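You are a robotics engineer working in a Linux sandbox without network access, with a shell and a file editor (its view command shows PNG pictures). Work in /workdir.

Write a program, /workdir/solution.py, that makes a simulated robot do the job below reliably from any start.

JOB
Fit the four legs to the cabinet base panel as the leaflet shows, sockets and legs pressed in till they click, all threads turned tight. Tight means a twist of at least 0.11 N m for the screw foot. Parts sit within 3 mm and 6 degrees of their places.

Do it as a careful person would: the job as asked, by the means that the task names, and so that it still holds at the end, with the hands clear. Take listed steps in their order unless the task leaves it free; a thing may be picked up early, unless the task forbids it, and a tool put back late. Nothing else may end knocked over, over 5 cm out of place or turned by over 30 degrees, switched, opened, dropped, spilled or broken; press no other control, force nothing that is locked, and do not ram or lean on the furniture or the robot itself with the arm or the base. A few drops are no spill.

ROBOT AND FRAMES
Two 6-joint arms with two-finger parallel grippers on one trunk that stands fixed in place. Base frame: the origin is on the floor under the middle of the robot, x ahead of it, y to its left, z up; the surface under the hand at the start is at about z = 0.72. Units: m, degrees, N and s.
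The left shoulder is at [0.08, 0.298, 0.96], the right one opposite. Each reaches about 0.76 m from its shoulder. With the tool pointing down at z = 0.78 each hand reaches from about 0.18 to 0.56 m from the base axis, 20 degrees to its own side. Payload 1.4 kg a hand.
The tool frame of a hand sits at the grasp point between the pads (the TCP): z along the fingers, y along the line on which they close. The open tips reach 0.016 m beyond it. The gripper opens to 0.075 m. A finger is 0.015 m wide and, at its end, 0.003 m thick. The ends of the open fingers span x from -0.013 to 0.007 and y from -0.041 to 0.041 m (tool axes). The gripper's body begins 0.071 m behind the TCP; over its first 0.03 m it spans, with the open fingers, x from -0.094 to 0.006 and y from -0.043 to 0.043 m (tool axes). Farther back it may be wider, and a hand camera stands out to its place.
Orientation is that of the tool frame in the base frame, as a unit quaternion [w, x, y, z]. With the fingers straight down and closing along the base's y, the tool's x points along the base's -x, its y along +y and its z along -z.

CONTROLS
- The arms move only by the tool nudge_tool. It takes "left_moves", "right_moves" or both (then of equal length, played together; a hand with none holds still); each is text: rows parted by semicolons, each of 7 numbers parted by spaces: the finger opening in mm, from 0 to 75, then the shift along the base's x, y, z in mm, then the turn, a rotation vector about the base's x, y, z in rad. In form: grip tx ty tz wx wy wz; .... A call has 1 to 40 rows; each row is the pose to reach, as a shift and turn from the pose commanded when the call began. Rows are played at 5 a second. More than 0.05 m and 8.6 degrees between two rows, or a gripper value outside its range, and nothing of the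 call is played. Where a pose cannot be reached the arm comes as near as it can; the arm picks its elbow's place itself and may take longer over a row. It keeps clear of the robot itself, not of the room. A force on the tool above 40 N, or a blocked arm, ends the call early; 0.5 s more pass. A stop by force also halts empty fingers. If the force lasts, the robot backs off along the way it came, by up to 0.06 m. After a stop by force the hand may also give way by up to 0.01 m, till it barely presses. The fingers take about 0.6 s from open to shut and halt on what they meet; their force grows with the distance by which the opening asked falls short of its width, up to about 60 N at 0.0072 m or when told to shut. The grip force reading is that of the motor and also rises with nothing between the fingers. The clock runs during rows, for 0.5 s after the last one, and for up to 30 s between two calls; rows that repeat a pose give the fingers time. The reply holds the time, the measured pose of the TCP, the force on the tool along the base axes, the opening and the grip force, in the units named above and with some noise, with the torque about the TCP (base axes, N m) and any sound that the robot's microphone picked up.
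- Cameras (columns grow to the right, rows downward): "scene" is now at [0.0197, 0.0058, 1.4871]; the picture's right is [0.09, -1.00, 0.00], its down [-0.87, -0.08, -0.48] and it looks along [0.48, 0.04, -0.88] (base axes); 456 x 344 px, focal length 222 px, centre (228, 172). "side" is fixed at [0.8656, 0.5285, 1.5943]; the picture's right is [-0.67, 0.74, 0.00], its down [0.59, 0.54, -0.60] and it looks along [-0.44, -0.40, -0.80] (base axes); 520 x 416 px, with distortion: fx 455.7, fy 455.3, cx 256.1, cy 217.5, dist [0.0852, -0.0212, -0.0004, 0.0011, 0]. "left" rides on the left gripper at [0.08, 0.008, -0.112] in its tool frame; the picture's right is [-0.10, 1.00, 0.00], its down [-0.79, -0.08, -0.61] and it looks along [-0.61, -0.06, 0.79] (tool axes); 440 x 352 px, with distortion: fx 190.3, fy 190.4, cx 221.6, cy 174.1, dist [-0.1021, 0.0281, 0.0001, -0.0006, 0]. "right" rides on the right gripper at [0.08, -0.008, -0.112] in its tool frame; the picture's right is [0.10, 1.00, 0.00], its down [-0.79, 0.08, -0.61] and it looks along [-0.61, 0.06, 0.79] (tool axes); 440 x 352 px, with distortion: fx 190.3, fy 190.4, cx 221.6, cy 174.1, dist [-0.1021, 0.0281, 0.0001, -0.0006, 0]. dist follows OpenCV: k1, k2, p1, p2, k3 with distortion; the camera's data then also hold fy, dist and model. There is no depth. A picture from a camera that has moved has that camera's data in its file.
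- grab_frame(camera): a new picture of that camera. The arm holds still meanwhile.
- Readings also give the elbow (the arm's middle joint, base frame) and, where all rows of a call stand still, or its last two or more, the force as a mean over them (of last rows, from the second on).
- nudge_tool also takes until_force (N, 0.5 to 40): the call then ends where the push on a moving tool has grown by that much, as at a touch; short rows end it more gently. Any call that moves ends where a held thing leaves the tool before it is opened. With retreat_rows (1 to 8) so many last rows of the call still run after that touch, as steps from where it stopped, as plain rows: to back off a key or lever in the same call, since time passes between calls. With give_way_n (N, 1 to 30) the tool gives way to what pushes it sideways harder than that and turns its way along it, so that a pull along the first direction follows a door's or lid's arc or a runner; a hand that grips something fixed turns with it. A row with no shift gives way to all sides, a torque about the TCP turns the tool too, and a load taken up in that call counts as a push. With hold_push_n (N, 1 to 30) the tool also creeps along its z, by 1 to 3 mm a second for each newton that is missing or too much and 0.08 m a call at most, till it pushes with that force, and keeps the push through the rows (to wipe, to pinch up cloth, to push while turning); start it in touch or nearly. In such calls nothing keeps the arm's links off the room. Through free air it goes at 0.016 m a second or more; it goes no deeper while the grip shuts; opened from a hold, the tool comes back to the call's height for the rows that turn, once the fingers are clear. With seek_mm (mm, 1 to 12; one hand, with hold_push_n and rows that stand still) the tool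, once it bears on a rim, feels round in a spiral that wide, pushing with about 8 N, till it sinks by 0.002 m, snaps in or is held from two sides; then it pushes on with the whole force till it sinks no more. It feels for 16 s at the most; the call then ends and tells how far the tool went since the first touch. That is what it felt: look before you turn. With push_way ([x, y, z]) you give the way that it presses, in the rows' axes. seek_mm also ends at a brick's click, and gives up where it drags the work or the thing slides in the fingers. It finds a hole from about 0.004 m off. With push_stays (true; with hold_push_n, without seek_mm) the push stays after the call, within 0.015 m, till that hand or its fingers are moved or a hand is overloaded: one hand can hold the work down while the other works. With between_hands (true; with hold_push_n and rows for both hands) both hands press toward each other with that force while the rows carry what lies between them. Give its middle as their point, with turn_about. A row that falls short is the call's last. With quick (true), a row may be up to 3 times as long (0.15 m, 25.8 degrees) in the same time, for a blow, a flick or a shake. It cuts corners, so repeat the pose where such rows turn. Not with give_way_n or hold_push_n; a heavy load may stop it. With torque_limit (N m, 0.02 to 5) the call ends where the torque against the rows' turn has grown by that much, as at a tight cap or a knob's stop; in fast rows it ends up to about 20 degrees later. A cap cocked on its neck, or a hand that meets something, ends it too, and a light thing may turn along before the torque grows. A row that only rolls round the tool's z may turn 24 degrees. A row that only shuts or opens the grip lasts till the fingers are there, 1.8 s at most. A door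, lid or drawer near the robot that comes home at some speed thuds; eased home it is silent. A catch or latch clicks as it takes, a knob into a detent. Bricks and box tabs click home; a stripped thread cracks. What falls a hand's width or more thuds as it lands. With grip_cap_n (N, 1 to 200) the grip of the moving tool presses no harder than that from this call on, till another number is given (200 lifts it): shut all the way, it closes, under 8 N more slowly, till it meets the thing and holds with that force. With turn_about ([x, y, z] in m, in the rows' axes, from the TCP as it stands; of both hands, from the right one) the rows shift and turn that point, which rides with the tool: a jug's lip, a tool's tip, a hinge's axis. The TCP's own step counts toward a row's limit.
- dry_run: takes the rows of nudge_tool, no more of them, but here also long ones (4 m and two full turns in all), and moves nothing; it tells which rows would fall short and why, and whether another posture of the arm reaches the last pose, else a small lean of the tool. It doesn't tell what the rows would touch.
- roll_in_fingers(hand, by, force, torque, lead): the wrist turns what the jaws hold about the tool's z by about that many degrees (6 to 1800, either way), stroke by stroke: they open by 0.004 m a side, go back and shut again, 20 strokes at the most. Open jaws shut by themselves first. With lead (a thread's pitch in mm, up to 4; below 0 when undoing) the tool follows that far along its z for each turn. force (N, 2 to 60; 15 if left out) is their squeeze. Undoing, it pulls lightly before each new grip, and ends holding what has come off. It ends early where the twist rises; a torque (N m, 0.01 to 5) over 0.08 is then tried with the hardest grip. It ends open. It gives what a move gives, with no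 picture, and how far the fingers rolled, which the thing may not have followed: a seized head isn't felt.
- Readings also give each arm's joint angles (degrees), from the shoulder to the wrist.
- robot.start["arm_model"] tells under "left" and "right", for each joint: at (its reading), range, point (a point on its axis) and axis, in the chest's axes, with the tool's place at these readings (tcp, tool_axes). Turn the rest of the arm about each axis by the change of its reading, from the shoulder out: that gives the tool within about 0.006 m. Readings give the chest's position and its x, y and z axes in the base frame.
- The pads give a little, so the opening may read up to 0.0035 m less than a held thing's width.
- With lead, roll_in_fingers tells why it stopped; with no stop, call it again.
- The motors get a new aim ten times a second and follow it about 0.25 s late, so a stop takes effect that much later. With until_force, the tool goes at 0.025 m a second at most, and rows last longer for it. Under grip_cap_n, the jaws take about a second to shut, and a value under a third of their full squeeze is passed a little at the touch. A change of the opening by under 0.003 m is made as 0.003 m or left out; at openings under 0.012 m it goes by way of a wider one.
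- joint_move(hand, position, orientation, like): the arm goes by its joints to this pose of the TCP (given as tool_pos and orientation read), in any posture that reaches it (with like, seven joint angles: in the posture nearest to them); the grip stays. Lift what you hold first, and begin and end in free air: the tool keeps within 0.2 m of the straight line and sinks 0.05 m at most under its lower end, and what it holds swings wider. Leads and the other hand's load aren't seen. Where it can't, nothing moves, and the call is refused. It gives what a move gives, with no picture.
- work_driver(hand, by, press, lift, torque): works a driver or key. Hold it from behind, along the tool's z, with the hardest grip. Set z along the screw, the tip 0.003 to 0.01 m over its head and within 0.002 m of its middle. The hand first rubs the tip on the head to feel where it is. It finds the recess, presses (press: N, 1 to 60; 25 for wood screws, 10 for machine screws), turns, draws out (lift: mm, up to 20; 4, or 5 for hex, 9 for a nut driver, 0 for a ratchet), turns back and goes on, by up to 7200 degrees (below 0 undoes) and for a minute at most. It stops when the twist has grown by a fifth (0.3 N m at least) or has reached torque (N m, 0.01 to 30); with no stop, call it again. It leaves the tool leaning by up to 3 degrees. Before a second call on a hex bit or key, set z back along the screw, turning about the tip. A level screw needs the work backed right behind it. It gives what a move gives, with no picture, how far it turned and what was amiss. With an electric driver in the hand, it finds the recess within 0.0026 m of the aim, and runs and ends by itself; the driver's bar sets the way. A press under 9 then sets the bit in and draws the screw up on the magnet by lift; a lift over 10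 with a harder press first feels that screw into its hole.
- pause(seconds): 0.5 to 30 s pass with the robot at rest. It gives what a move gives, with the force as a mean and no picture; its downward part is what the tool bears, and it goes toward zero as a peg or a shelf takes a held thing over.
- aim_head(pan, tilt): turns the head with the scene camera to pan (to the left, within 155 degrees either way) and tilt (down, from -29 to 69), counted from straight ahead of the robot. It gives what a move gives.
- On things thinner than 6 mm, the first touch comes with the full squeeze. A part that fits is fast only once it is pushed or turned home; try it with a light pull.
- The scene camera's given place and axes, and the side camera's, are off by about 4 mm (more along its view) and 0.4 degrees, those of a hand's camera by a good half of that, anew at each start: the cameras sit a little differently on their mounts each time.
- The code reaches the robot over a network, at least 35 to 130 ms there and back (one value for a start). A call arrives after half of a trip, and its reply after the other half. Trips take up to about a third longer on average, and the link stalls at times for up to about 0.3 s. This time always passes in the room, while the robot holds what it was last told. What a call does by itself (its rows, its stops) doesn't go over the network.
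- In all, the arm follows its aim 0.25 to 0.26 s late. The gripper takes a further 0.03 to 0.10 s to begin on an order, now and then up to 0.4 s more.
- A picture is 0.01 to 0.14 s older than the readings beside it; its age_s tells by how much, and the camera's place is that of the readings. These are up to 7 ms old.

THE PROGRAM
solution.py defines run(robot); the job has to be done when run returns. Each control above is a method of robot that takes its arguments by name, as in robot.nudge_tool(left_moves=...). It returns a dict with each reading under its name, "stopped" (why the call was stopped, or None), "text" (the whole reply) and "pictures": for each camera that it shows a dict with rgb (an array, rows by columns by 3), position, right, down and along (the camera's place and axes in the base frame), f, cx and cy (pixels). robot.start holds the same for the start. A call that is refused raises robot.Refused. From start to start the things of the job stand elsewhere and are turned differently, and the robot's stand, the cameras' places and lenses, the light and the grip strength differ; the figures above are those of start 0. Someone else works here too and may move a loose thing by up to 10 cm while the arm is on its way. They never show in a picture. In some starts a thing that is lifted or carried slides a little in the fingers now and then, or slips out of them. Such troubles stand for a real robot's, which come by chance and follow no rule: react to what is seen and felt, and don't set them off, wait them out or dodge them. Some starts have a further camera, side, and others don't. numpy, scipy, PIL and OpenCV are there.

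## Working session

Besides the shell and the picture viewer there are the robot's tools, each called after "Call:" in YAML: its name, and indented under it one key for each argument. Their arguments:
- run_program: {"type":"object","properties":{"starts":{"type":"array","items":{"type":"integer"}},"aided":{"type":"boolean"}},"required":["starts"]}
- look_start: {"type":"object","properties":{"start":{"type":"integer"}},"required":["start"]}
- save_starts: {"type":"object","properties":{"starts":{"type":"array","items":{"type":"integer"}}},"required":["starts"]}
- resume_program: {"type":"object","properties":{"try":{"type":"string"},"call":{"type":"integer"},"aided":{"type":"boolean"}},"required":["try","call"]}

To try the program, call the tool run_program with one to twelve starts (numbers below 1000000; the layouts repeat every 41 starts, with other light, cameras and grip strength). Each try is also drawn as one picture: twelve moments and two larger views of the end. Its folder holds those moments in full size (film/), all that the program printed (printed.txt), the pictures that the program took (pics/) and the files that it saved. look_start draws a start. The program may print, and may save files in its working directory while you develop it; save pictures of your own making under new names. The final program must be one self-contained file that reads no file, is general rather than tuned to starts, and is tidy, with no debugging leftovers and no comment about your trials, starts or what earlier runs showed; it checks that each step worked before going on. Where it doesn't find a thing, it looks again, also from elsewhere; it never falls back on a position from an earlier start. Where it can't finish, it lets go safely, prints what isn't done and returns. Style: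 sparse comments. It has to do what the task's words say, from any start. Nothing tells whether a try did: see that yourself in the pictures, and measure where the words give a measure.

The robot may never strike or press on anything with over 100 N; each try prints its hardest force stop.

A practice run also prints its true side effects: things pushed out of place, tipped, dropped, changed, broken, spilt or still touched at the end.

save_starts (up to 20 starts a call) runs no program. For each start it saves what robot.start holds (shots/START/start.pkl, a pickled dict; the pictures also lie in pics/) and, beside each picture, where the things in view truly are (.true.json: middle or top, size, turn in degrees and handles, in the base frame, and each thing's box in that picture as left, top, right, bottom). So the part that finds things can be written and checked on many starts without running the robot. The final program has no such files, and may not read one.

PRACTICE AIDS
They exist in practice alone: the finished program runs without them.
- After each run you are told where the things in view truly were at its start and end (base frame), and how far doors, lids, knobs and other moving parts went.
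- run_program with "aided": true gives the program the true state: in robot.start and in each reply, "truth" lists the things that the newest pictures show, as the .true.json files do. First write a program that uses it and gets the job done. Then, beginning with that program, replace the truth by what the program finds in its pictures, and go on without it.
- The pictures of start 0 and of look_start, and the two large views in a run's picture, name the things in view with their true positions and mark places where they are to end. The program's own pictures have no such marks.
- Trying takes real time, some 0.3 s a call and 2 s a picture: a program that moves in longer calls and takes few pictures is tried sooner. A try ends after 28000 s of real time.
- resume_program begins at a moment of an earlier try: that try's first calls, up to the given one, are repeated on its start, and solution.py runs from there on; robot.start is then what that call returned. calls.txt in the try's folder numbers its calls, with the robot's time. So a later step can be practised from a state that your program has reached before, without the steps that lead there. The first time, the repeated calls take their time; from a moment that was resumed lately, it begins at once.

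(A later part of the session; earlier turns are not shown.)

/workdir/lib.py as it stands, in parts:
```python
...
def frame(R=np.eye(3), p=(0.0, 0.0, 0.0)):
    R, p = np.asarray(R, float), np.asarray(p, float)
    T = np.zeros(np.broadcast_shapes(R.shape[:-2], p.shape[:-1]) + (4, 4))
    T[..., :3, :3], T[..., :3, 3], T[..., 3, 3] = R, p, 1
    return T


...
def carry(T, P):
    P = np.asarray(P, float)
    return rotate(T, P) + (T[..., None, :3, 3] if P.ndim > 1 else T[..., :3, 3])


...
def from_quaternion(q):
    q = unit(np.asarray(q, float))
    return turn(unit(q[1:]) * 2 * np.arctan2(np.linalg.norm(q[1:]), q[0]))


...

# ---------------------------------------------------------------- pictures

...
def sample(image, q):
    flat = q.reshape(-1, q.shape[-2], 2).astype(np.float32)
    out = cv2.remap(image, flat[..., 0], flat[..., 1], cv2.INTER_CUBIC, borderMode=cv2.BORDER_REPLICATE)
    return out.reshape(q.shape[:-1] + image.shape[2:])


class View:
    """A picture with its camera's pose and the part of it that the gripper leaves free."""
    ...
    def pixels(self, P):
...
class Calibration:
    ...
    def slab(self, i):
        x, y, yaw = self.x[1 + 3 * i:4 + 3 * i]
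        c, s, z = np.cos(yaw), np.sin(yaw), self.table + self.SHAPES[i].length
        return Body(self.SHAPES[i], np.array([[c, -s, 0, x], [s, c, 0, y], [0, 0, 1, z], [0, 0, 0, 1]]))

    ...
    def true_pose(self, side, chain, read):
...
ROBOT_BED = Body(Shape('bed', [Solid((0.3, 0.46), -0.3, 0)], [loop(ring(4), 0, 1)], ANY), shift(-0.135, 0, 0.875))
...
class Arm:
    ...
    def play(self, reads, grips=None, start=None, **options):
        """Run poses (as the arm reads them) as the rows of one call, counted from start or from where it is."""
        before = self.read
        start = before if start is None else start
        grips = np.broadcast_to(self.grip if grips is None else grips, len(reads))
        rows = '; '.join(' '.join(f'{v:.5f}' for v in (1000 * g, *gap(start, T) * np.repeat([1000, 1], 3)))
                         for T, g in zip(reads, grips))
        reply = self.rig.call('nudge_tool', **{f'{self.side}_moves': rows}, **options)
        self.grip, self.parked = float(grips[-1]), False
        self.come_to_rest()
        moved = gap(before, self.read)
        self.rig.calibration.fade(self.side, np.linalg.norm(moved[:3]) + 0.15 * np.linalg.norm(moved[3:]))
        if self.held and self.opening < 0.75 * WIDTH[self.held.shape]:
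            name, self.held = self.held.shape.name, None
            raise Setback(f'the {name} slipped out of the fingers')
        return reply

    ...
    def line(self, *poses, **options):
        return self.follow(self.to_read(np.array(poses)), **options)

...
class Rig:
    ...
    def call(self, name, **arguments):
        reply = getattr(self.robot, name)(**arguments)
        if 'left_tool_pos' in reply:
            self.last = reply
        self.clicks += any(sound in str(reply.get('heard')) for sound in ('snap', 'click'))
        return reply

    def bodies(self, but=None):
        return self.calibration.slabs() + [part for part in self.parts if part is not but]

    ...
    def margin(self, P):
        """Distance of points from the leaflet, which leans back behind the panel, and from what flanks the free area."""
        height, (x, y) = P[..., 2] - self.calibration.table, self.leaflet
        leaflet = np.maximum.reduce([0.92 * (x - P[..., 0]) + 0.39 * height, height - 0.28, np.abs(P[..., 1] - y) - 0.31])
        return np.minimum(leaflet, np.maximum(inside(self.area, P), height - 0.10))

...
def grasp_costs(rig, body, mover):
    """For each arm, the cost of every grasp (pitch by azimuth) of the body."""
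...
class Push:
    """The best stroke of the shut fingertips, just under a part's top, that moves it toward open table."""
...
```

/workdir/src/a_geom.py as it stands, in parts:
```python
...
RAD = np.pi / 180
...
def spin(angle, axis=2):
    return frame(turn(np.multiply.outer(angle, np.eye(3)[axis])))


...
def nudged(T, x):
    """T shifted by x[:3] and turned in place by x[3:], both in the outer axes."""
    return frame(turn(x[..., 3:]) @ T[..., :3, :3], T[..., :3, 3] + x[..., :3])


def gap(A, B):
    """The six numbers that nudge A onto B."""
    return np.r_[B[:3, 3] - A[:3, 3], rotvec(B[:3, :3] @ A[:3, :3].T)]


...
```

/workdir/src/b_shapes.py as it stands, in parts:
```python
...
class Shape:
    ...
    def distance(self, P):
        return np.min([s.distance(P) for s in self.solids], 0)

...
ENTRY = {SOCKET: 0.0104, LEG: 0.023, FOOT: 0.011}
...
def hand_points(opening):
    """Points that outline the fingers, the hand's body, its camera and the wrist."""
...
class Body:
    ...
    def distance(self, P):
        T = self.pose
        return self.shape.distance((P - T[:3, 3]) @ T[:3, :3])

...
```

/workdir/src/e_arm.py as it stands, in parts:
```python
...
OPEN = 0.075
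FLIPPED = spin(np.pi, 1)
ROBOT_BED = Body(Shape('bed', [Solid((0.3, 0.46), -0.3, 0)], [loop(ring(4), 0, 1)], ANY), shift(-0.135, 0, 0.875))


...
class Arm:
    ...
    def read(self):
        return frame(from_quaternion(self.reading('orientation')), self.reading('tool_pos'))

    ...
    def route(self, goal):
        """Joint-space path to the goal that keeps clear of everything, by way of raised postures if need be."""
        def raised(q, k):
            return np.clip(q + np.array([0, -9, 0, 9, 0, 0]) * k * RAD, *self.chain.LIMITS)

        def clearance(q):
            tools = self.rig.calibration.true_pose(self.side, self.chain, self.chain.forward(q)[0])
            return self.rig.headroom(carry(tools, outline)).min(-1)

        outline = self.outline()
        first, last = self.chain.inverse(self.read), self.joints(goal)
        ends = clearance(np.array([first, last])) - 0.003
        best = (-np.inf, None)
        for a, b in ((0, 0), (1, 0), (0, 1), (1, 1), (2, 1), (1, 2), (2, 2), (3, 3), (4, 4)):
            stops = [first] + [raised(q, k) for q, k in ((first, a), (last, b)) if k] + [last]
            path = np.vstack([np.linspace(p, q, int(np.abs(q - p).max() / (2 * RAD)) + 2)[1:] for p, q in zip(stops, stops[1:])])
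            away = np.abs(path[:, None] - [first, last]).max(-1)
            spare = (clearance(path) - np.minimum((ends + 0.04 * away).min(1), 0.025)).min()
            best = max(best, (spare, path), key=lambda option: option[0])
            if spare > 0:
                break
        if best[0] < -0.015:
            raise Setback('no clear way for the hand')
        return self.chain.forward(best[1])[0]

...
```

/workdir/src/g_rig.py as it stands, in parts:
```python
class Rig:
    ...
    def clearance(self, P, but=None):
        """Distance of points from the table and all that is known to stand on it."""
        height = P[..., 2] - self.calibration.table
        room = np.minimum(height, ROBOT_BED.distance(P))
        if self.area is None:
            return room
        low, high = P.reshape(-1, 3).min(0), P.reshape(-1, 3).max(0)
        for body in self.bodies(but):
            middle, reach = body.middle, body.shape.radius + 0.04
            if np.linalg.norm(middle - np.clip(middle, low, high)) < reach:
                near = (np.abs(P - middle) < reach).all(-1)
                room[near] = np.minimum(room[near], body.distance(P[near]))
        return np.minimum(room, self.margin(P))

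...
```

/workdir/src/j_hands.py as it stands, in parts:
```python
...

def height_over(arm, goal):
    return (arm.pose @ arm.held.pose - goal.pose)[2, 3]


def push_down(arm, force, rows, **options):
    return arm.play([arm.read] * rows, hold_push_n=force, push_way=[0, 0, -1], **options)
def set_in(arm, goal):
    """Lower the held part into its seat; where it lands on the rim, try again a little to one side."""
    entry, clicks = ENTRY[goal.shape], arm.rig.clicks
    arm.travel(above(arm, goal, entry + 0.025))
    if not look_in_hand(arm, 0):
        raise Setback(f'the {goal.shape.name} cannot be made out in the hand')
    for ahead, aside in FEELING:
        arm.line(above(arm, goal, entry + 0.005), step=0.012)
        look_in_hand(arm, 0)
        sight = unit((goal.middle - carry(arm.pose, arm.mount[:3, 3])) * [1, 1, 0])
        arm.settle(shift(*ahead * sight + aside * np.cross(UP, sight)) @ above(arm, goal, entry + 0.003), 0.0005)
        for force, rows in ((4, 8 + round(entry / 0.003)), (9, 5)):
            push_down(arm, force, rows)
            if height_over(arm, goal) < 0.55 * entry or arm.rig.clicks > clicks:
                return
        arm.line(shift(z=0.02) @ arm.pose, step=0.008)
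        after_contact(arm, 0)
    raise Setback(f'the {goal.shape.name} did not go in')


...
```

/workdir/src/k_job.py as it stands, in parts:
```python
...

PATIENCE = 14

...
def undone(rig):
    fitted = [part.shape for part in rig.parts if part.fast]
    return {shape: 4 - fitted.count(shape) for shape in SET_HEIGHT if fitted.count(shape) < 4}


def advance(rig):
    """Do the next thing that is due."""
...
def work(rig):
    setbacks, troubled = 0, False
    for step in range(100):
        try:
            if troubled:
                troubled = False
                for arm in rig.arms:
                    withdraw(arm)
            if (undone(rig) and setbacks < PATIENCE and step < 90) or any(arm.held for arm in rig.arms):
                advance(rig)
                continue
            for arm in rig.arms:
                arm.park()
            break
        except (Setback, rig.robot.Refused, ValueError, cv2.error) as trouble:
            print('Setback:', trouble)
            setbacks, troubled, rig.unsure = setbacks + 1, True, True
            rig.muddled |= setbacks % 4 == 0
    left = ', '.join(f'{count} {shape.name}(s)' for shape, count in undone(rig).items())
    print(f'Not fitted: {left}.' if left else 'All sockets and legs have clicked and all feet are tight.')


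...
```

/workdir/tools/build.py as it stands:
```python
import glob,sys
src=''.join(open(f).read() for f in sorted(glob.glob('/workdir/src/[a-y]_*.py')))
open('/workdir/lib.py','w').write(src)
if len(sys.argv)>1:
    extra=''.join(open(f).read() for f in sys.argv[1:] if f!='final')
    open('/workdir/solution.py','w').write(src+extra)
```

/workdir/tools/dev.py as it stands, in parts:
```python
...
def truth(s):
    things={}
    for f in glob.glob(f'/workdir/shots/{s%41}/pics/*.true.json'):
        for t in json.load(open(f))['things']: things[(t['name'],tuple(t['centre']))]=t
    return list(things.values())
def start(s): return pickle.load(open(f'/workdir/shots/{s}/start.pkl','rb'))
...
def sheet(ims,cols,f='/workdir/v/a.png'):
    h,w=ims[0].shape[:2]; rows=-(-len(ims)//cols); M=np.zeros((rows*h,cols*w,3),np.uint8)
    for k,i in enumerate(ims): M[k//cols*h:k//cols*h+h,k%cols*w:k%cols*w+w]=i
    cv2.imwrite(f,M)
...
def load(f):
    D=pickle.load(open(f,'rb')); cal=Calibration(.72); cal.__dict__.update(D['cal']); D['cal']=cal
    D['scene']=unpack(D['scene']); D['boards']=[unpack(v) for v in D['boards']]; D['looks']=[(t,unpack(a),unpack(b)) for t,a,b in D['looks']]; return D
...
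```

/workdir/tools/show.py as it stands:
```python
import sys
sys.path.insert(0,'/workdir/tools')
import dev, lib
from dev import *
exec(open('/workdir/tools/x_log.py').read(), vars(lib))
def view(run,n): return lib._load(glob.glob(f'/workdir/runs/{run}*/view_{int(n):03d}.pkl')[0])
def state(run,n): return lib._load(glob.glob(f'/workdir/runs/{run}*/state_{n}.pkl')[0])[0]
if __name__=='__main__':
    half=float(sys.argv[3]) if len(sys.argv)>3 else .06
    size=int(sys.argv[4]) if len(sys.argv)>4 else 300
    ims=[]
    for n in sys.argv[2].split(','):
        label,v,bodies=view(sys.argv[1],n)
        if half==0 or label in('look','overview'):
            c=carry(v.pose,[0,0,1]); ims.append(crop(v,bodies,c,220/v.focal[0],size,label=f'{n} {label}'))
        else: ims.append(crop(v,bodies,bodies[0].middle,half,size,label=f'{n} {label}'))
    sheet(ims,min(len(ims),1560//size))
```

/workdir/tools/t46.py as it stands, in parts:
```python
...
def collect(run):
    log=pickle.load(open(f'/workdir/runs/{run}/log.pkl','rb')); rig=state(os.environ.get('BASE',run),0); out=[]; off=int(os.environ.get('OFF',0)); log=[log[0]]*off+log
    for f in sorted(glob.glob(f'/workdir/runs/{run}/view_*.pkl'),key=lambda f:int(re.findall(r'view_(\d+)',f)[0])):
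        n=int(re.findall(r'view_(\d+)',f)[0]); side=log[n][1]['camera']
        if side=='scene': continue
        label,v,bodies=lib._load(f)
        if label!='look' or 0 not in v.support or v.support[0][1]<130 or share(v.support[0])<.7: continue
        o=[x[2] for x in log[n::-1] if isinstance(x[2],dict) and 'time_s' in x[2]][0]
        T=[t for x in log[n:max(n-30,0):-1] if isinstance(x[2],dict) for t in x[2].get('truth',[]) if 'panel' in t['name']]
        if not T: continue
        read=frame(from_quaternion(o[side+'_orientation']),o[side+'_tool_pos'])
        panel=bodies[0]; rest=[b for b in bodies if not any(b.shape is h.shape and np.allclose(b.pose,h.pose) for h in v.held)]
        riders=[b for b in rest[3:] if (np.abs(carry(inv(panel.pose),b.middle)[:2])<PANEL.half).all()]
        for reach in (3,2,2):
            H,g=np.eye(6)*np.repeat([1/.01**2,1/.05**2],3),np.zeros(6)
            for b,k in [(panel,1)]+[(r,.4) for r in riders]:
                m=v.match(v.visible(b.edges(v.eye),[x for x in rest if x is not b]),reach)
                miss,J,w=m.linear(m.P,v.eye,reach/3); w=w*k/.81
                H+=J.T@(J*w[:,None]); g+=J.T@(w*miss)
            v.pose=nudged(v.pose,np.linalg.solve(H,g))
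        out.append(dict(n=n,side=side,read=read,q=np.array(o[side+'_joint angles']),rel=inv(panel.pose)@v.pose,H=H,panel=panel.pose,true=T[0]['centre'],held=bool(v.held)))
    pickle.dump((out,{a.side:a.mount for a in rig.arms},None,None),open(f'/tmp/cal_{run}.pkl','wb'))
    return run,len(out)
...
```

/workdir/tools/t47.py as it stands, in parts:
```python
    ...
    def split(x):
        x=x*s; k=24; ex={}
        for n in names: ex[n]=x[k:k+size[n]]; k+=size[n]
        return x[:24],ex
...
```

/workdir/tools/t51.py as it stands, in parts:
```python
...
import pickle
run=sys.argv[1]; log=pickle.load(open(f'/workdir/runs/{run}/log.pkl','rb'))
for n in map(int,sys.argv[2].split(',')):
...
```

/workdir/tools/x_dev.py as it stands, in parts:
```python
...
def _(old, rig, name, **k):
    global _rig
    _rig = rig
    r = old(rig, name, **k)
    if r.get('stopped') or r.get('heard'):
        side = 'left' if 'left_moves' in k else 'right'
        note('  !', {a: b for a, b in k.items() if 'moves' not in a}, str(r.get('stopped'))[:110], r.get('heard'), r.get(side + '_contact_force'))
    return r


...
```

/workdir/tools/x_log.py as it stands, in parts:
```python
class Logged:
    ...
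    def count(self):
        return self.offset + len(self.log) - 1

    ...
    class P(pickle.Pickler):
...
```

View /workdir/runs/029_start218/film.png

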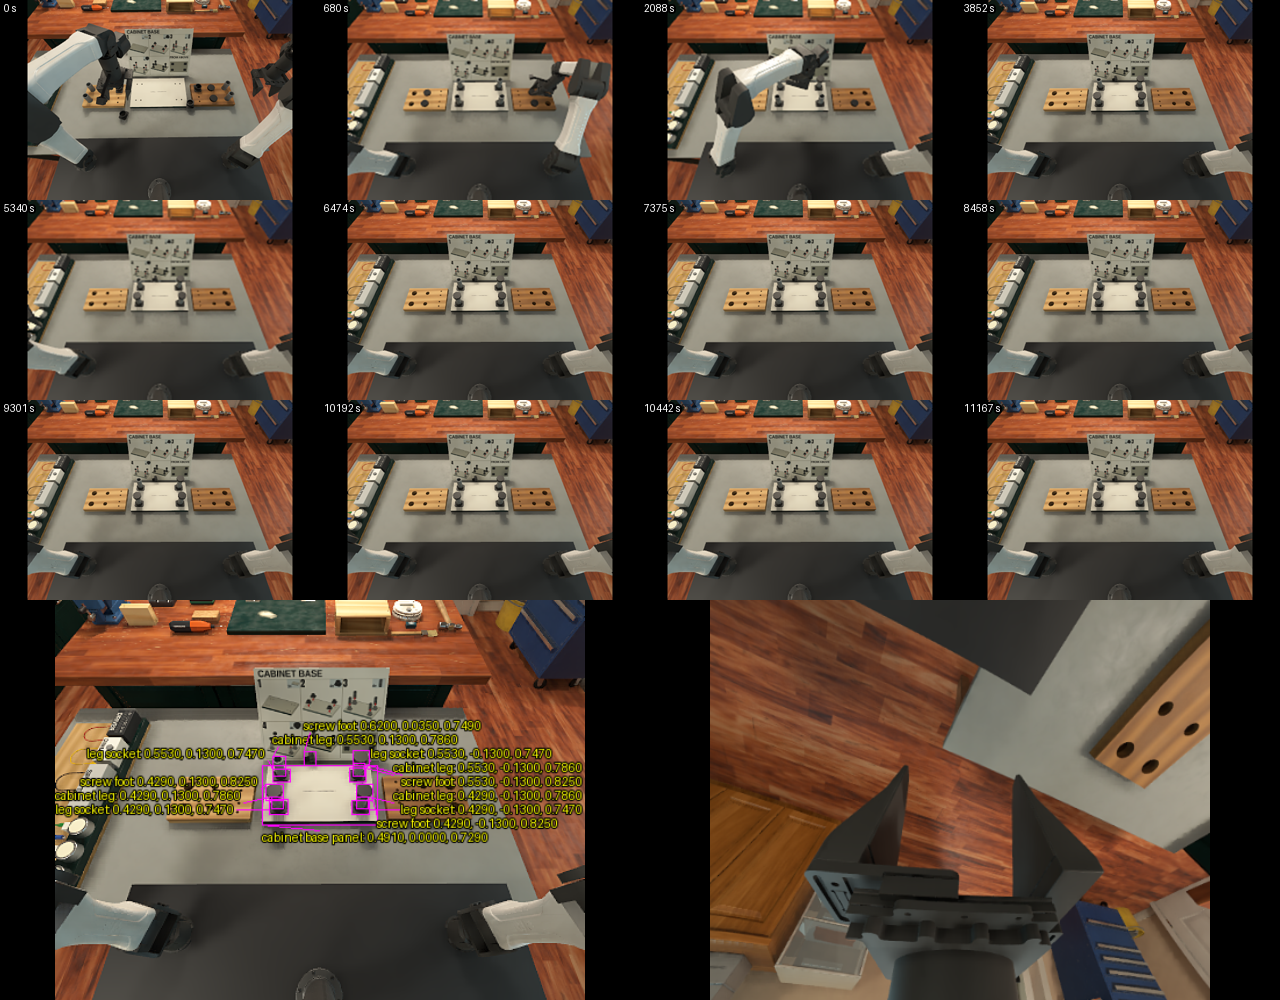

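```bash
cd /workdir/tools; cat > t67.py <<'E'
from show import *
import pickle
for run,calls in (('029_start215',(54,59)),('029_start218',(1094,1099)),('029_start218',(4540,4545))):
    log=pickle.load(open(f'/workdir/runs/{run}/log.pkl','rb'))
    for n in range(*calls):
        name,k,o=log[n]
        if name=='nudge_tool':
            side='left' if 'left_moves' in k else 'right'
            print(n,len(k[side+'_moves'].split(';')),o[side+'_tool_pos'],o[side+'_joint angles'],'|',o['text'][:330].replace('\n',' '))
E
python3 t67.py
cat > t68.py <<'E'
from show import *
rig=state('029_start210',1049)
part=[p for p in rig.parts if p.seat is None][0]
print(part.middle,rig.leaflet,rig.margin(part.surface).min(),rig.calibration.slab(0).distance(part.surface).min(),[round(b.distance(part.surface).min(),3) for b in rig.bodies(part)])
pick=grasp_costs(rig,part,part); print(pick.min(),np.isfinite(pick).sum())
print(Push(rig,part).cost)
print(rig.area)
E
python3 t68.py
```

```text
54 11 [0.2747, 0.2771, 0.8479] [4.8, -3.6, 0.0, 138.5, 38.1, 78.4, -41.2] | time_s: 130.6 left_tool_pos: [0.2747, 0.2771, 0.8479] left_orientation: [0.089, 0.393, 0.912, -0.076] left_contact_force: [2.0, 0.7, -0.9] left_moment: [0.0, 0.04, -0.01] left_gripper_width: 0.075 left_grasp_force: 0.0 left_joint angles: [4.8, -3.6, 0.0, 138.5, 38.1, 78.4, -41.2] left_elbow: [0.0641, 0.2999, 1.2231] right_tool_p
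57 18 [0.2385, 0.2841, 0.8695] [1.6, -12.2, 0.0, 140.6, 44.8, 85.1, -4.3] | time_s: 134.6 left_tool_pos: [0.2385, 0.2841, 0.8695] left_orientation: [0.061, 0.054, 0.996, -0.042] left_contact_force: [-0.9, -1.0, -1.8] left_moment: [0.02, -0.02, -0.07] left_gripper_width: 0.075 left_grasp_force: 0.0 left_joint angles: [1.6, -12.2, 0.0, 140.6, 44.8, 85.1, -4.3] left_elbow: [0.0241, 0.301, 1.2179] left hand
1094 8 [0.2355, 0.1315, 0.8502] [45.9, 11.8, 0.0, 122.3, 52.1, 80.0, -60.3] | time_s: 1815.0 left_tool_pos: [0.2355, 0.1315, 0.8502] left_orientation: [-0.044, 0.792, 0.601, -0.093] left_contact_force: [3.2, -1.9, -0.9] left_moment: [0.02, 0.0, -0.03] left_gripper_width: 0.0749 left_grasp_force: 0.1 left_joint angles: [45.9, 11.8, 0.0, 122.3, 52.1, 80.0, -60.3] left_elbow: [0.1121, 0.247, 1.2181] right_to
1097 22 [0.1306, 0.2303, 0.9598] [46.5, -35.5, 0.0, 132.8, 76.6, 90.4, -2.6] | time_s: 1820.1 left_tool_pos: [0.1306, 0.2303, 0.9598] left_orientation: [0.051, 0.415, 0.908, -0.017] left_contact_force: [0.1, -0.9, 1.5] left_moment: [0.02, 0.02, -0.02] left_gripper_width: 0.0749 left_grasp_force: 0.1 left_joint angles: [46.5, -35.5, 0.0, 132.8, 76.6, 90.4, -2.6] left_elbow: [-0.0321, 0.397, 1.1751] left han
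4540 9 [0.2306, -0.2409, 0.8498] [21.4, -8.5, 0.0, 142.5, 41.8, 101.2, 35.6] | time_s: 8012.4 left_tool_pos: [0.1055, 0.503, 1.0009] left_orientation: [0.026, -0.574, 0.818, 0.016] left_contact_force: [0.4, 0.7, -0.3] left_moment: [0.02, 0.03, 0.0] left_gripper_width: 0.0745 left_grasp_force: 0.2 left_joint angles: [-76.5, -7.4, 0.0, 106.2, 77.7, 89.4, -6.4] left_elbow: [0.0569, 0.2859, 1.2219] right_tool_
4543 13 [0.2085, -0.2531, 0.8741] [20.2, -15.1, 0.0, 141.7, 50.3, 98.2, 22.2] | time_s: 8015.6 left_tool_pos: [0.1055, 0.503, 1.0009] left_orientation: [0.026, -0.574, 0.818, 0.016] left_contact_force: [0.5, 1.1, 0.6] left_moment: [-0.01, 0.0, 0.02] left_gripper_width: 0.0745 left_grasp_force: 0.0 left_joint angles: [-76.5, -7.4, 0.0, 106.2, 77.7, 89.4, -6.4] left_elbow: [0.0569, 0.2859, 1.2219] right_tool_
[ 0.61 -0.25  0.74] (np.float64(0.619556086284631), np.float64(-0.05643864161583044)) -0.013223417691082304 0.002330417468024981 [np.float64(0.002), np.float64(0.396), np.float64(0.047), np.float64(0.282), np.float64(0.037), np.float64(0.322), np.float64(0.146), np.float64(0.297), np.float64(0.054), np.float64(0.34), np.float64(0.159), np.float64(0.305), np.float64(0.346), np.float64(0.179)]
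11.002602458965438 2
inf
[[ 0.57 -0.83  0.95]
 [ 0.59  0.81  0.93]
 [ 0.01  1.    0.61]
 [-0.76 -0.65  0.26]
 [ 0.01 -1.    0.65]]
```

```bash
cd /workdir/tools; python3 - <<'E'
import pickle
for run,n in (('029_start215',57),('029_start218',1097),('029_start218',4543)):
    log=pickle.load(open(f'/workdir/runs/{run}/log.pkl','rb'))
    t=log[n][2]['text']; i=t.find('falls' ) 
    print([l[:400] for l in t.split('\n') if 'hand' in l], log[n][2]['stopped'])
    k=log[n][1]; side='left' if 'left_moves' in k else 'right'
    print(k[side+'_moves'].split(';')[-1], log[n-1][2].get(side+'_tool_pos') or log[n-2][2].get(side+'_tool_pos'))
E
cat > t69.py <<'E'
from show import *
import json
for s in range(0,40,3):
    T=truth(s)
    p=[t for t in T if 'panel' in t['name']][0]; l=[t for t in T if 'leaflet' in t['name']]
    print(s,p['centre'],p['yaw'],[(t['centre'],t['size'],t['yaw'],t['tilt']) for t in l][:1])
E
python3 t69.py; sed -n 150,222p ../src/a_geom.py
```

```text
["left hand out of reach, approached as far as the arm can: row 7 (row 7: the arm would meet the robot's body; short by 0.001 m and 6.0 degrees)"] None
 75.00000 -14.46004 26.05204 1.61753 0.00013 0.05097 2.09384 [0.2746, 0.2771, 0.8479]
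["left hand out of reach, approached as far as the arm can: row 13 (row 13: the arm would meet the robot's body; short by 0.005 m and 9.0 degrees)"] None
 75.00000 -23.72735 5.60305 5.50316 -0.02510 -0.25450 1.59299 [0.2355, 0.1316, 0.8501]
["right hand out of reach, approached as far as the arm can: row 4 (row 4: the arm would meet the robot's body; short by 0.003 m and 9.0 degrees)"] None
 75.00000 10.69569 -18.56426 0.46645 0.24528 0.14027 1.34032 [0.2305, -0.2409, 0.8498]
0 [0.54, 0.05, 0.729] -90.0 []
3 [0.489, -0.052, 0.729] -89.0 []
6 [0.49, -0.05, 0.729] -90.0 []
9 [0.547, -0.008, 0.729] -89.0 []
12 [0.547, -0.1, 0.729] -88.0 []
15 [0.49, -0.05, 0.729] -90.0 [([0.754, -0.136, 0.853], [0.42, 0.193, 0.265], -99.0, 0)]
18 [0.49, 0.0, 0.729] -90.0 []
21 [0.49, -0.1, 0.729] -90.0 []
24 [0.54, -0.1, 0.729] -90.0 []
27 [0.49, -0.05, 0.729] -90.0 []
30 [0.542, -0.061, 0.729] -93.0 []
33 [0.54, 0.0, 0.729] -90.0 []
36 [0.479, -0.048, 0.729] -90.0 []
39 [0.54, -0.1, 0.729] -90.0 []
    LIMITS = np.array([[-140, -80, 39, -84, -80, -114], [140, 110, 170, 84, 80, 114]]) * RAD
    SOFTNESS = np.array([0.24, 0.24, 0.25, 1.9, 2.0, 1.9]) * RAD

    def __init__(self, model, chest):
        point, axis = np.array(model['point']), unit(np.array(model['axis']) + 1e-12)
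        at, tcp, axes = np.array(model['at']) * RAD, np.array(model['tcp']), np.array(model['tool_axes'])
        self.base = np.array([point[0, 0], point[0, 1], point[1, 2]]) + chest
        self.offset = np.linalg.norm((point[1] - point[0])[:2])
        upper, fore = point[3] - point[1], point[4] - point[3]
        self.upper, self.fore = np.linalg.norm(upper), np.linalg.norm(fore)
        self.crook = at[3] - angle_between(upper, fore)
        wrist = point[5] + axis[5] * dot(point[6] - point[5], axis[5])
        self.neck = np.linalg.norm(wrist - point[4])
        self.reach = axes @ (tcp - wrist) * [1, 0, 1]

    def forward(self, q):
        """Tool pose, and a point and the axis of each joint."""
        head, shoulder, elbow, pitch, bend, roll = np.moveaxis(q, -1, 0)[..., None]
        out = np.concatenate([np.cos(head), np.sin(head), 0 * head], -1)
        side = np.cross(UP, out)

        def way(a):
            return np.sin(a) * out + np.cos(a) * UP

        s = self.base + self.offset * out
        e = s + self.upper * way(shoulder)
        f = e + self.fore * way(shoulder + elbow - self.crook)
        d = way(shoulder + elbow + pitch)
        w = f + self.neck * d
        z = np.cos(bend) * d + np.sin(bend) * side
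        x0 = np.cross(side, d)
        x = np.cos(roll) * x0 + np.sin(roll) * np.cross(z, x0)
        R = np.stack([x, np.cross(z, x), z], -1)
        points = np.stack([self.base + 0 * s, s, e, f, w, w], -2)
        axes = np.stack([UP + 0 * s, side, side, side, -x0, z], -2)
        return frame(R, w + R @ self.reach), points, axes

    def inverse(self, T):
        R = T[..., :3, :3]
        x, z = R[..., 0], R[..., 2]
        w = T[..., :3, 3] - R @ self.reach - self.base
        out = unit(w * [1, 1, 0])
        side = np.cross(UP, out)
        slope = np.arctan2(-dot(z, out), -z[..., 2]) + np.pi
        r = dot(w, out) - self.offset - self.neck * np.sin(slope)
        h = w[..., 2] - self.neck * np.cos(slope)
        cos = (r * r + h * h - self.upper ** 2 - self.fore ** 2) / (2 * self.upper * self.fore)
        fold = np.arccos(np.clip(cos, -1, 1))
        shoulder = np.arctan2(r, h) - np.arctan2(self.fore * np.sin(fold), self.upper + self.fore * np.cos(fold))
        elbow = fold + self.crook
        x0 = np.cross(side, np.sin(slope)[..., None] * out + np.cos(slope)[..., None] * UP)
        roll = np.arctan2(dot(x, np.cross(z, x0)), dot(x, x0))
        return np.stack([np.arctan2(w[..., 1], w[..., 0]), shoulder, elbow, slope - shoulder - elbow,
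                         np.arcsin(np.clip(dot(z, side), -1, 1)), roll], -1)

    def slack(self, q):
        """Angle to the nearest joint limit; below zero the pose is out of reach."""
        return np.minimum(q - self.LIMITS[0], self.LIMITS[1] - q).min(-1)

    def give(self, q, point):
        """How far each joint yields for each newton with which the hand presses down at a point."""
        _, points, axes = self.forward(q)
        return dot(np.cross(point - points, -UP), axes) * self.SOFTNESS

    def gravity(self, T, points, axes):
        """Rough weight moment at each joint, N m."""
        centres = [(points[..., 1, :] + points[..., 2, :]) / 2, (points[..., 2, :] + points[..., 3, :]) / 2,
                   points[..., 3, :], points[..., 4, :], carry(T, [-0.03, 0, -0.1])]
        moment = 0
        for k, (weight, centre) in enumerate(zip((13, 10, 5, 4, 8), centres)):
            lever = np.cross(centre[..., None, :] - points, -UP)
            moment = moment + weight * dot(lever, axes) * (np.arange(6) <= k + 1)
        return moment
```

```bash
cd /workdir/tools; sed -n 146,216p ../src/b_shapes.py | grep -n -A16 "def hand_points"; cat > t70.py <<'E'
from show import *
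import pickle,re
rig=state('029_start210',1049)
print([a.chain.base for a in rig.arms])
H=hand_points(.075); rows=[]
for f in sorted(glob.glob('/workdir/runs/02[3-9]_*/log.pkl')):
    log=pickle.load(open(f,'rb'))
    for n,(name,k,o) in enumerate(log):
        if name!='nudge_tool' or not isinstance(o,dict): continue
        side='left' if 'left_moves' in k else 'right'; base=rig.arms[side=='right'].chain.base
        T=frame(from_quaternion(np.array(o[side+'_orientation'])),o[side+'_tool_pos']); P=carry(T,H)
        r=np.linalg.norm((P-base)[:,:2],axis=1); i=r.argmin()
        m=re.search(r"out of reach.*",o['text'])
        rows.append((r.min(),P[i,2],o[side+'_joint angles'][3],f.split('/')[3][-3:],n,m.group(0)[50:140] if m else '',round(ROBOT_BED.distance(P).min(),3)))
bad=[r for r in rows if r[5]]
print(len(rows),len(bad))
for r in bad[:25]: print('%.3f z %.2f elbow %.0f'%r[:3],*r[3:])
ok=sorted(r for r in rows if not r[5] and r[1]<1.1)
print([(round(r[0],3),round(r[1],2),r[2]) for r in ok[:16]])
E
python3 t70.py | sed 's/np.float64//g' | cut -c1-420
```

```text
8:def hand_points(opening):
9-    """Points that outline the fingers, the hand's body, its camera and the wrist."""
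10-    zs = np.array([0.016, 0.010, 0.004, -0.004, -0.012, -0.022, -0.034, -0.047, -0.060])
11-    slices = np.stack([np.interp(-zs, -FINGER[:, 0], FINGER[:, k]) for k in range(4)], 1)
12-    fingers = np.vstack([finger_slices(opening, side, slices) for side in (-1, 1)])
13-    between = [fingers[:, :2] * f + fingers[:, 2:] * (1 - f) for f in (0.33, 0.67)]
14-    body = [[x, y, z] for x in (0.006, -0.025, -0.06, -0.094) for y in (-0.05, -0.017, 0.017, 0.05) for z in (-0.06, -0.09)]
15-    camera = [[x, y, z] for x in (0.066, 0.104) for y in (-0.024, 0, 0.024) for z in (-0.102, -0.14)] + [[0.035, 0, -0.115]]
16-    wrist = [0.04 * ring(8) + [-0.044, 0, z] for z in (-0.12, -0.16, -0.2)] + [0.045 * ring(6) + [-0.085, 0, -0.14]]
17-    return np.vstack([a.reshape(-1, 3) for a in (fingers, *between)] + [body, camera] + wrist)
18-
19-
20-class Body:
21-    def __init__(self, shape, pose):
22-        self.shape, self.pose = shape, pose
23-
24-    @property
[array([0.06, 0.3 , 0.96]), array([ 0.06, -0.3 ,  0.96])]
17835 23
0.469 z 0.91 elbow 20 165 756 w 8 (row 8: the arm can't take that pose from this posture; short by 0.007 m and 1.0 degre 0.354
0.469 z 0.91 elbow 20 165 758 w 1 (row 1: the arm can't take that pose from this posture; short by 0.007 m and 1.0 degre 0.354
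0.469 z 0.91 elbow 20 165 760 w 1 (row 1: the arm can't take that pose from this posture; short by 0.008 m and 1.0 degre 0.354
0.470 z 0.91 elbow 21 165 762 w 1 (row 1: the arm can't take that pose from this posture; short by 0.007 m and 1.0 degre 0.354
0.470 z 0.91 elbow 21 165 765 w 1 (row 1: the arm can't take that pose from this posture; short by 0.008 m and 1.0 degre 0.354
0.470 z 0.91 elbow 18 165 767 w 1 (row 1: the arm can't take that pose from this posture; short by 0.008 m and 1.0 degre 0.355
0.470 z 0.91 elbow 17 165 769 w 1 (row 1: the arm can't take that pose from this posture; short by 0.007 m and 1.0 degre 0.354
0.462 z 0.91 elbow 17 165 775 w 1 (row 1: the arm can't take that pose from this posture; short by 0.005 m and 0.0 degre 0.347
0.428 z 0.89 elbow 15 196 116 w 4 (row 4: the arm can't take that pose from this posture; short by 0.009 m and 0.0 degre 0.317
0.428 z 0.90 elbow 14 196 119 w 2 (row 2: the arm can't take that pose from this posture; short by 0.01 m and 0.0 degree 0.318
0.059 z 1.00 elbow 141 215 57 w 7 (row 7: the arm would meet the robot's body; short by 0.001 m and 6.0 degrees) 0.063
0.017 z 1.05 elbow 133 218 1097 w 13 (row 13: the arm would meet the robot's body; short by 0.005 m and 9.0 degrees) 0.068
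0.018 z 1.05 elbow 133 218 1589 w 13 (row 13: the arm would meet the robot's body; short by 0.005 m and 9.0 degrees) 0.069
0.049 z 0.97 elbow 145 218 1934 w 11 (row 11: the arm would meet the robot's body; short by 0.004 m and 0.0 degrees) 0.047
0.048 z 0.97 elbow 146 218 1937 w 1 (row 1: the arm would meet the robot's body; short by 0.023 m and 0.0 degrees) 0.047
0.057 z 0.98 elbow 145 218 3047 w 8 (row 8: the arm would meet the robot's body; short by 0.002 m and 4.0 degrees) 0.035
0.062 z 0.99 elbow 141 218 3604 w 8 (row 8: the arm would meet the robot's body; short by 0.004 m and 8.0 degrees) 0.028
0.039 z 0.98 elbow 147 218 4047 w 10 (row 10: the arm would meet the robot's body; short by 0.0 m and 4.0 degrees) 0.013
0.051 z 0.97 elbow 142 218 4543 w 4 (row 4: the arm would meet the robot's body; short by 0.003 m and 9.0 degrees) 0.038
0.035 z 1.00 elbow 145 218 4889 w 10 (row 10: the arm would meet the robot's body; short by 0.004 m and 10.0 degrees) 0.035
0.036 z 1.00 elbow 145 218 5238 w 10 (row 10: the arm would meet the robot's body; short by 0.004 m and 8.0 degrees) 0.035
0.017 z 1.05 elbow 133 218 5733 w 13 (row 13: the arm would meet the robot's body; short by 0.005 m and 9.0 degrees) 0.067
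0.056 z 0.99 elbow 145 218 6178 w 8 (row 8: the arm would meet the robot's body; short by 0.002 m and 4.0 degrees) 0.036
[((0.035), (1.04), 137.2), ((0.035), (1.03), 137.4), ((0.056), (1.01), 134.2), ((0.059), (1.04), 133.4), ((0.067), (0.97), 143.8), ((0.068), (0.97), 143.5), ((0.081), (0.97), 141.1), ((0.093), (0.93), 142.5), ((0.109), (0.96), 136.4), ((0.112), (0.94), 131.6), ((0.113), (0.97), 134.4), ((0.115), (0.97), 133.2), ((0.116), (1.09), 104.2), ((0.117), (0.94), 135.1), ((0.117), (0.97), 132.1), ((0.117), (0.94), 135.0)]
```

```bash
cd /workdir; cat src/f_scan.py; cd tools; cat > t71.py <<'E'
from show import *
ims=[]
for s in (0,2,5,7,10,13,15,16,20,26,31,36):
    v=View(start(s)['pictures']['scene'])
    xs=np.arange(.85,.45,-.0025); ys=np.arange(.5,-.5,-.0025)
    P=np.stack(np.meshgrid(xs,ys,.72,indexing='ij'),-1)[:,:,0]
    im=np.clip(sample(v.rgb,v.pixels(P)),0,255).astype(np.uint8)[...,::-1].copy()
    p=[t for t in truth(s) if 'panel' in t['name']][0]['centre']
    x=p[0]+.11+.015
    cv2.line(im,(int((.5-p[1]-.31)/.0025),int((.85-x)/.0025)),(int((.5-p[1]+.31)/.0025),int((.85-x)/.0025)),(0,0,255),1)
    cv2.putText(im,str(s),(2,12),0,.5,(0,255,255)); ims.append(im)
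sheet(ims,3)
E
python3 t71.py
```

```text
# ---------------------------------------------------------------- telling things from the table

def disc(radius):
    return cv2.getStructuringElement(cv2.MORPH_ELLIPSE, (2 * max(1, round(radius)) + 1,) * 2)


def blur(image, size):
    return cv2.GaussianBlur(image.astype(np.float32), (0, 0), size)


def background(tones, surface, spread, scale):
    """The tones of a plain surface as they would be with nothing on it."""
    usual = np.median(tones[surface], 0) if surface.any() else np.zeros(2)
    plain = surface & (np.abs(tones - usual) < [0.4, 0.15]).all(-1)
    for size in (0.06 * scale, 0.035 * scale):
        smooth = usual + blur((tones - usual) * plain[..., None], size) / (blur(plain, size)[..., None] + 1e-6)
        plain &= np.linalg.norm(tones - smooth, axis=-1) < 1.5 * spread
    return smooth


class Scan:
    """A picture read against the bare table and the slabs."""

    def __init__(self, view, rig):
        self.view, self.rig, self.table, self.slabs = view, rig, rig.calibration.table, rig.calibration.slabs()
        pixels = np.stack(np.indices(view.grey.shape)[::-1], -1)
        P = self.ground = view.on_level(pixels, self.table).reshape(*view.grey.shape, 3)
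        self.scale = view.focal[0] / (1.15 * (view.eye[2] - self.table))
        self.tones = blur(np.dstack([np.log(view.grey + 8), view.tones[..., 1] / (view.grey + 8)]), 0.002 * self.scale)
        self.from_slabs = np.min([slab.distance(P) for slab in self.slabs], 0)
        self.region = (view.free > 0) & (np.abs(P[..., :2] - [0.48, 0]) < [0.28, 0.95]).all(-1)
        self.region &= (angle_between(view.eye - P, UP) < 55 * RAD) & ~ROBOT_BED.hides(P, view.eye, -0.01)
        self.region &= (P[..., 0] < rig.leaflet[0] + 0.02) | (np.abs(P[..., 1] - rig.leaflet[1]) > 0.25)
        self.bare = ~np.any([self.around(view.cover_body(slab), 0.003) for slab in self.slabs], 0)

    def around(self, mask, distance):
        return cv2.dilate(mask.astype(np.uint8), disc(distance * self.scale)) > 0

    def free_area(self):
        """Lines (normal, offset) that bound the plain table top on the left and the right."""
        near = self.region & self.bare & (self.from_slabs < 0.12)
        miss = self.tones - np.median(self.tones[near], 0)
        plain = self.region & ((np.abs(miss + [0.1, 0]) < [0.65, 0.13]).all(-1) | ~self.bare)
        labels = cv2.connectedComponents(cv2.morphologyEx(plain.astype(np.uint8), cv2.MORPH_OPEN, disc(0.012 * self.scale)))[1]
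        main = np.bincount(labels[near & (labels > 0)]).argmax()
        hull = cv2.convexHull(self.ground[labels == main][:, :2].astype(np.float32))
        corners = cv2.approxPolyDP(hull, 0.006, True)[:, 0].astype(float)
        normals = unit(np.roll(corners, -1, 0) - corners)[:, ::-1] * [1, -1]
        normals *= np.sign(dot(normals, corners - corners.mean(0)))[:, None]
        return np.c_[normals, dot(normals, corners)][np.abs(normals[:, 1]) > 0.5]

    def spots(self):
        """Strength and place of what may be a part: first the dark things, then those of any tone."""
        view = self.view
        region = self.region & (inside(self.rig.area, self.ground) > 0.008)
        region &= ~self.around(sum((view.cover_body(part) for part in self.rig.parts + view.held), 0 * view.free), 0.005)
        holes = [carry(slab.pose, slot[:3, 3] * [1, 1, 0] + HOLE[shape] * ring(16))
                 for slab in self.slabs[1:] for shape, slot in BOARD_SLOTS]
        region &= view.cover(holes) == 0
        miss = self.tones - background(self.tones, region & self.bare, 0.06, self.scale)
        dark = region * np.clip(-miss[..., 0] - 1.5 * np.abs(miss[..., 1]), 0, 1)
        shade = np.where(miss[..., 0] < 0, 0.7 * np.exp(-self.from_slabs / 0.02), 0)
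        odd = (region & self.bare) * (np.linalg.norm(miss, axis=-1) - shade - 0.04)
        for slab, spread in zip(self.slabs, (0.08, 0.25, 0.25)):
            top = region & ~self.around(view.cover([carry(slab.pose, slab.shape.corners[4:])]) == 0, 0.003)
            miss = self.tones - background(self.tones, top, spread, self.scale)
            odd[top] = 0.7 * (np.linalg.norm(miss, axis=-1) - spread)[top]
        return (self.peaks(blur(dark, 0.011 * self.scale) / 0.35),
                self.peaks(blur(np.clip(odd, 0, 0.3), 0.016 * self.scale) / 0.05))

    def peaks(self, score):
        found = []
        for row, column in np.argwhere((score >= cv2.dilate(score, disc(0.025 * self.scale))) & (score > 1)):
            place = self.view.on_level([column, row], self.table + 0.022)[0]
            for slab in self.slabs:
                above = self.view.on_level([column, row], slab.pose[2, 3] + 0.018)[0]
                if (np.abs(carry(inv(slab.pose), above)[:2]) < slab.shape.half).all():
                    place = above
            found.append((score[row, column], place))
        return sorted((spot for spot in found if self.rig.margin(spot[1]) > 0), key=lambda spot: -spot[0])


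def inside(area, P):
    return (area[:, 2] - P[..., :2] @ area[:, :2].T).min(-1)
```

View /workdir/v/a.png

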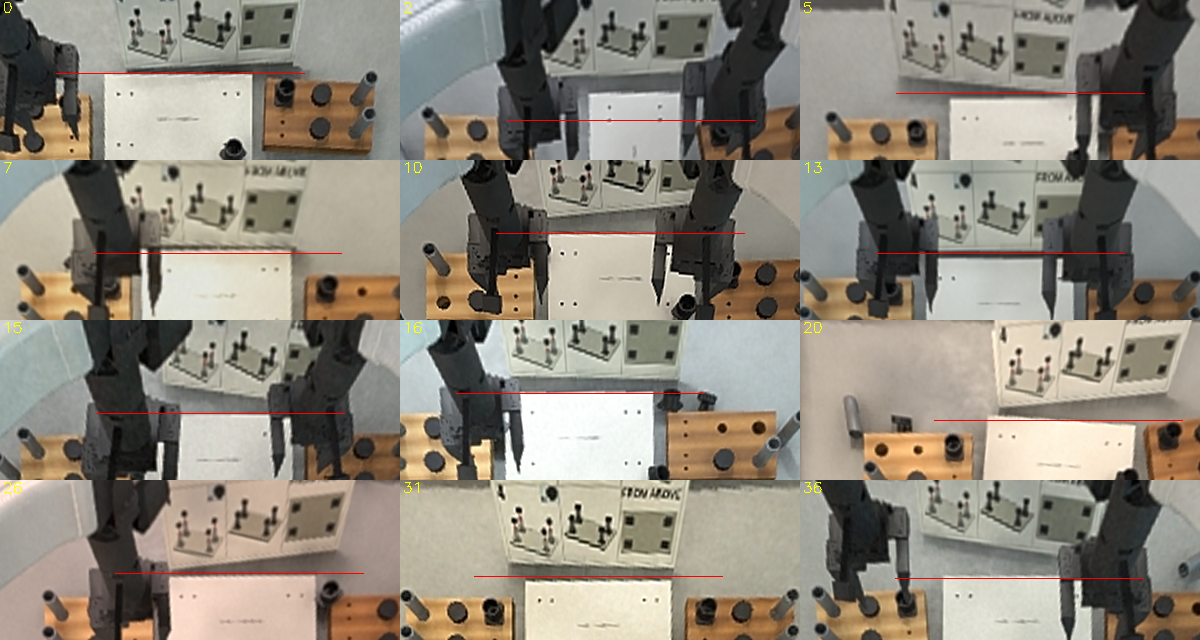

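```bash
cd /workdir; for f in runs/0[12]*/dev.txt; do if grep -q "slipped out" $f && ! grep -q "FAULT drop" $f; then echo == $f; grep -E "PLAN|slipped out|inspect|thud|leaves|left the|in hand" $f | grep -B3 -A2 "SETBACK.*slipped out" | cut -c1-140; fi; done | head -70; grep -l "slipped out" runs/*/printed.txt | wc -l; ls runs | wc -l
```

```text
== runs/020_start140/dev.txt
146 297s PLAN left leg[0.321, 0.102, 0.737]/90 -> 2 leg[0.599, 0.033, 0.786]/0 cost 2.25 pitch 55 tool tilts [35, 55] cpu 5.2
157 320s   in hand 0.89/64 [ 0.9  0.7  0.7 -0.1 -0.   0.2] w 31.2 0:0.93/87 1:0.95/19 TRUE[-1.9  2.5  1.5] tilt 90 est 88.3
158 322s   ! {} stopped in row 4 (left hand): the held thing left the tool; the commanded pose is now the measured one None [-1.7, 1.6, -1.7
158 322s SETBACK Setback('the leg slipped out of the fingers')
168 347s inspect [0.314, 0.19, 0.742] leg[0.337, 0.191, 0.736]/90 0.80 TRUE[-0.5  0.6  0.4] tilt 90 est 90.0
168 347s PLAN left leg[0.337, 0.191, 0.736]/90 -> 2 leg[0.598, 0.033, 0.786]/0 cost 2.81 pitch 60 tool tilts [31, 60] cpu 5.2
== runs/029_start212/dev.txt
111 238s PLAN left socket[0.321, 0.241, 0.738]/26 -> 2 socket[0.553, 0.088, 0.747]/0 cost 0.60 pitch 20 tool tilts [7, 20] cpu 5.4
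126 264s   in hand True 0.78/91 [-0.3  0.2 -0.2  0.   0.   0.2] w 40.4 0:0.97/48 1:0.92/75 TRUE[ 1.  -0.4 -0.3] tilt 26 est 25.8
127 268s   ! {} stopped in row 14 (left hand): the held thing left the tool; the commanded pose is now the measured one None [1.6, -0.8, 0.0
128 269s SETBACK Setback('the socket slipped out of the fingers')
141 292s inspect [0.545, 0.089, 0.756] socket[0.55, 0.092, 0.753]/13 0.91 TRUE[-0.3 -0.6  0.8] tilt 13 est 12.8
141 292s PLAN left socket[0.55, 0.092, 0.753]/13 -> 2 socket[0.553, 0.088, 0.747]/0 cost 0.83 pitch -10 tool tilts [23, 10] cpu 5.1
== runs/029_start215/dev.txt
505 807s PLAN left foot[0.647, 0.312, 0.739]/58 -> None foot[0.335, 0.115, 0.738]/55 cost 2.13 pitch 90 tool tilts [32, 35] cpu 8.4
527 844s   in hand True 0.64/61 [-0.1  0.1  0.5 -0.9  5.1 -0.1] w 45.2 0:0.64/13 1:0.93/50 TRUE[ 0.7  1.1 -2.5] tilt 56 est 61.7
528 849s   ! {} stopped in row 16 (left hand): the held thing left the tool; the commanded pose is now the measured one None [0.1, 0.1, 0.7]
529 850s SETBACK Setback('the foot slipped out of the fingers')
543 874s inspect [0.252, 0.059, 0.742] foot[0.26, 0.061, 0.739]/180 0.86 
543 874s PLAN right foot[0.541, -0.396, 0.744]/0 -> 0 foot[0.607, -0.183, 0.834]/0 cost 1.78 pitch 35 tool tilts [35, 35] cpu 11.6
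9
84
```

```bash
cd /workdir && python3 - <<'E'
def sub(p,a,b):
    s=open(p).read(); assert s.count(a)==1,(p,a); open(p,'w').write(s.replace(a,b))
sub('src/j_hands.py','''def height_over(arm, goal):
    return (arm.pose @ arm.held.pose - goal.pose)[2, 3]


''','')
sub('src/j_hands.py','''    entry, clicks = ENTRY[goal.shape], arm.rig.clicks
''','''    entry, clicks, rim = ENTRY[goal.shape], arm.rig.clicks, ENTRY[goal.shape]
''')
sub('src/j_hands.py','''            if height_over(arm, goal) < 0.55 * entry or arm.rig.clicks > clicks:
                return
''','''            *off, height = gap(goal.pose, arm.pose @ arm.held.pose)[:3]
            if (height < rim - 0.67 * entry and np.hypot(*off) < 0.0045) or arm.rig.clicks > clicks:
                return
        rim = max(rim, height)
''')
sub('src/e_arm.py','''        def raised(q, k):
            return np.clip(q + np.array([0, -9, 0, 9, 0, 0]) * k * RAD, *self.chain.LIMITS)
''','''        def raised(q, k):
            return np.clip(q + np.array(lift) * k * RAD, *self.chain.LIMITS)
''')
sub('src/e_arm.py','''        for a, b in ((0, 0), (1, 0), (0, 1), (1, 1), (2, 1), (1, 2), (2, 2), (3, 3), (4, 4)):
''','''        for lift, (a, b) in product(LIFTS, ((0, 0), (1, 0), (0, 1), (1, 1), (2, 1), (1, 2), (2, 2), (3, 3), (4, 4))):
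''')
sub('src/e_arm.py','''FLIPPED = spin(np.pi, 1)
''','''FLIPPED = spin(np.pi, 1)
LIFTS = (0, -9, 0, 9, 0, 0), (0, 0, -9, 9, 0, 0)
''')
sub('src/g_rig.py','''        room = np.minimum(height, ROBOT_BED.distance(P))
''','''        shoulders = [np.linalg.norm((P - arm.chain.base)[..., :2], axis=-1) - 0.07 for arm in self.arms]
        room = np.minimum.reduce([height, ROBOT_BED.distance(P), *shoulders])
''')
sub('src/g_rig.py','"""Distance of points from the table and all that is known to stand on it."""','"""Distance of points from the robot, the table and all that is known to stand on it."""')
E
head -22 src/a_geom.py; grep -n "height_over" src/*.py tools/x_dev.py
```

```text
"""Fit four sockets, four legs and four screw feet to the cabinet base panel."""
from copy import copy
from itertools import permutations

import cv2
import numpy as np

RAD = np.pi / 180
UP = np.array([0.0, 0.0, 1.0])


# ---------------------------------------------------------------- geometry

def unit(v):
    return v / np.maximum(np.linalg.norm(v, axis=-1, keepdims=True), 1e-12)


def dot(a, b):
    return (a * b).sum(-1)


def turn(w):
```

```bash
cd /workdir && python3 - <<'E'
def sub(p,a,b):
    s=open(p).read(); assert s.count(a)==1,(p,a); open(p,'w').write(s.replace(a,b))
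sub('src/a_geom.py','from itertools import permutations','from itertools import permutations, product')
sub('src/e_arm.py','''        def raised(q, k):
            return np.clip(q + np.array(lift) * k * RAD, *self.chain.LIMITS)

''','')
sub('src/e_arm.py','[raised(q, k) for q, k in ((first, a), (last, b)) if k]','[np.clip(q + k * lift, *self.chain.LIMITS) for q, k in ((first, a), (last, b)) if k]')
sub('src/e_arm.py','LIFTS = (0, -9, 0, 9, 0, 0), (0, 0, -9, 9, 0, 0)','LIFTS = np.array([[0, -9, 0, 9, 0, 0], [0, 0, -9, 9, 0, 0]]) * RAD')
sub('src/k_job.py','PATIENCE = 14','PATIENCE = 9')
sub('src/k_job.py','''            if (undone(rig) and setbacks < PATIENCE and step < 90) or any(arm.held for arm in rig.arms):
                advance(rig)
                continue
''','''            due = undone(rig)
            if (due and setbacks < PATIENCE and step < 110) or any(arm.held for arm in rig.arms):
                advance(rig)
                setbacks = setbacks if undone(rig) == due else 0
                continue
''')
sub('src/k_job.py','for step in range(100):','for step in range(120):')
E
python3 tools/build.py; cd tools; cat > t72.py <<'E'
# routes at the places where the hand met the shoulder
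from show import *
import pickle
rig=state('029_start210',1049)
for run,n in (('029_start215',57),('029_start218',1097),('029_start218',3047),('029_start218',3604),('029_start218',4047),('029_start218',4543),('029_start218',4889)):
    log=pickle.load(open(f'/workdir/runs/{run}/log.pkl','rb'))
    k=log[n][1]; side='left' if 'left_moves' in k else 'right'; arm=rig.arms[side=='right']
    prev=next(o for _,_,o in log[n-1::-1] if isinstance(o,dict) and 'left_tool_pos' in o); rig.last=prev
    row=np.array(k[side+'_moves'].split(';')[-1].split(),float)[1:]*np.repeat([1e-3,1],3)
    goal=rig.calibration.true_pose(side,arm.chain,nudged(arm.read,row))
    H=hand_points(.075)
    def r(T): return np.linalg.norm((carry(T,H)-arm.chain.base)[...,:2],axis=-1).min(-1)
    try:
        path=arm.route(goal); print(n,'ends',r(arm.read).round(3),r(goal).round(3),'min',r(path).min().round(3),len(path))
    except Setback as e: print(n,'ends',r(arm.read).round(3),r(goal).round(3),e)
E
python3 t72.py
```

```text
57 ends 0.129 0.134 min 0.091 70
1097 ends 0.193 0.11 min 0.109 56
3047 ends 0.126 0.045 min 0.047 54
3604 ends 0.123 0.076 min 0.076 72
4047 ends 0.133 0.03 min 0.033 47
4543 ends 0.092 0.127 min 0.094 71
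4889 ends 0.145 0.052 min 0.054 46
```

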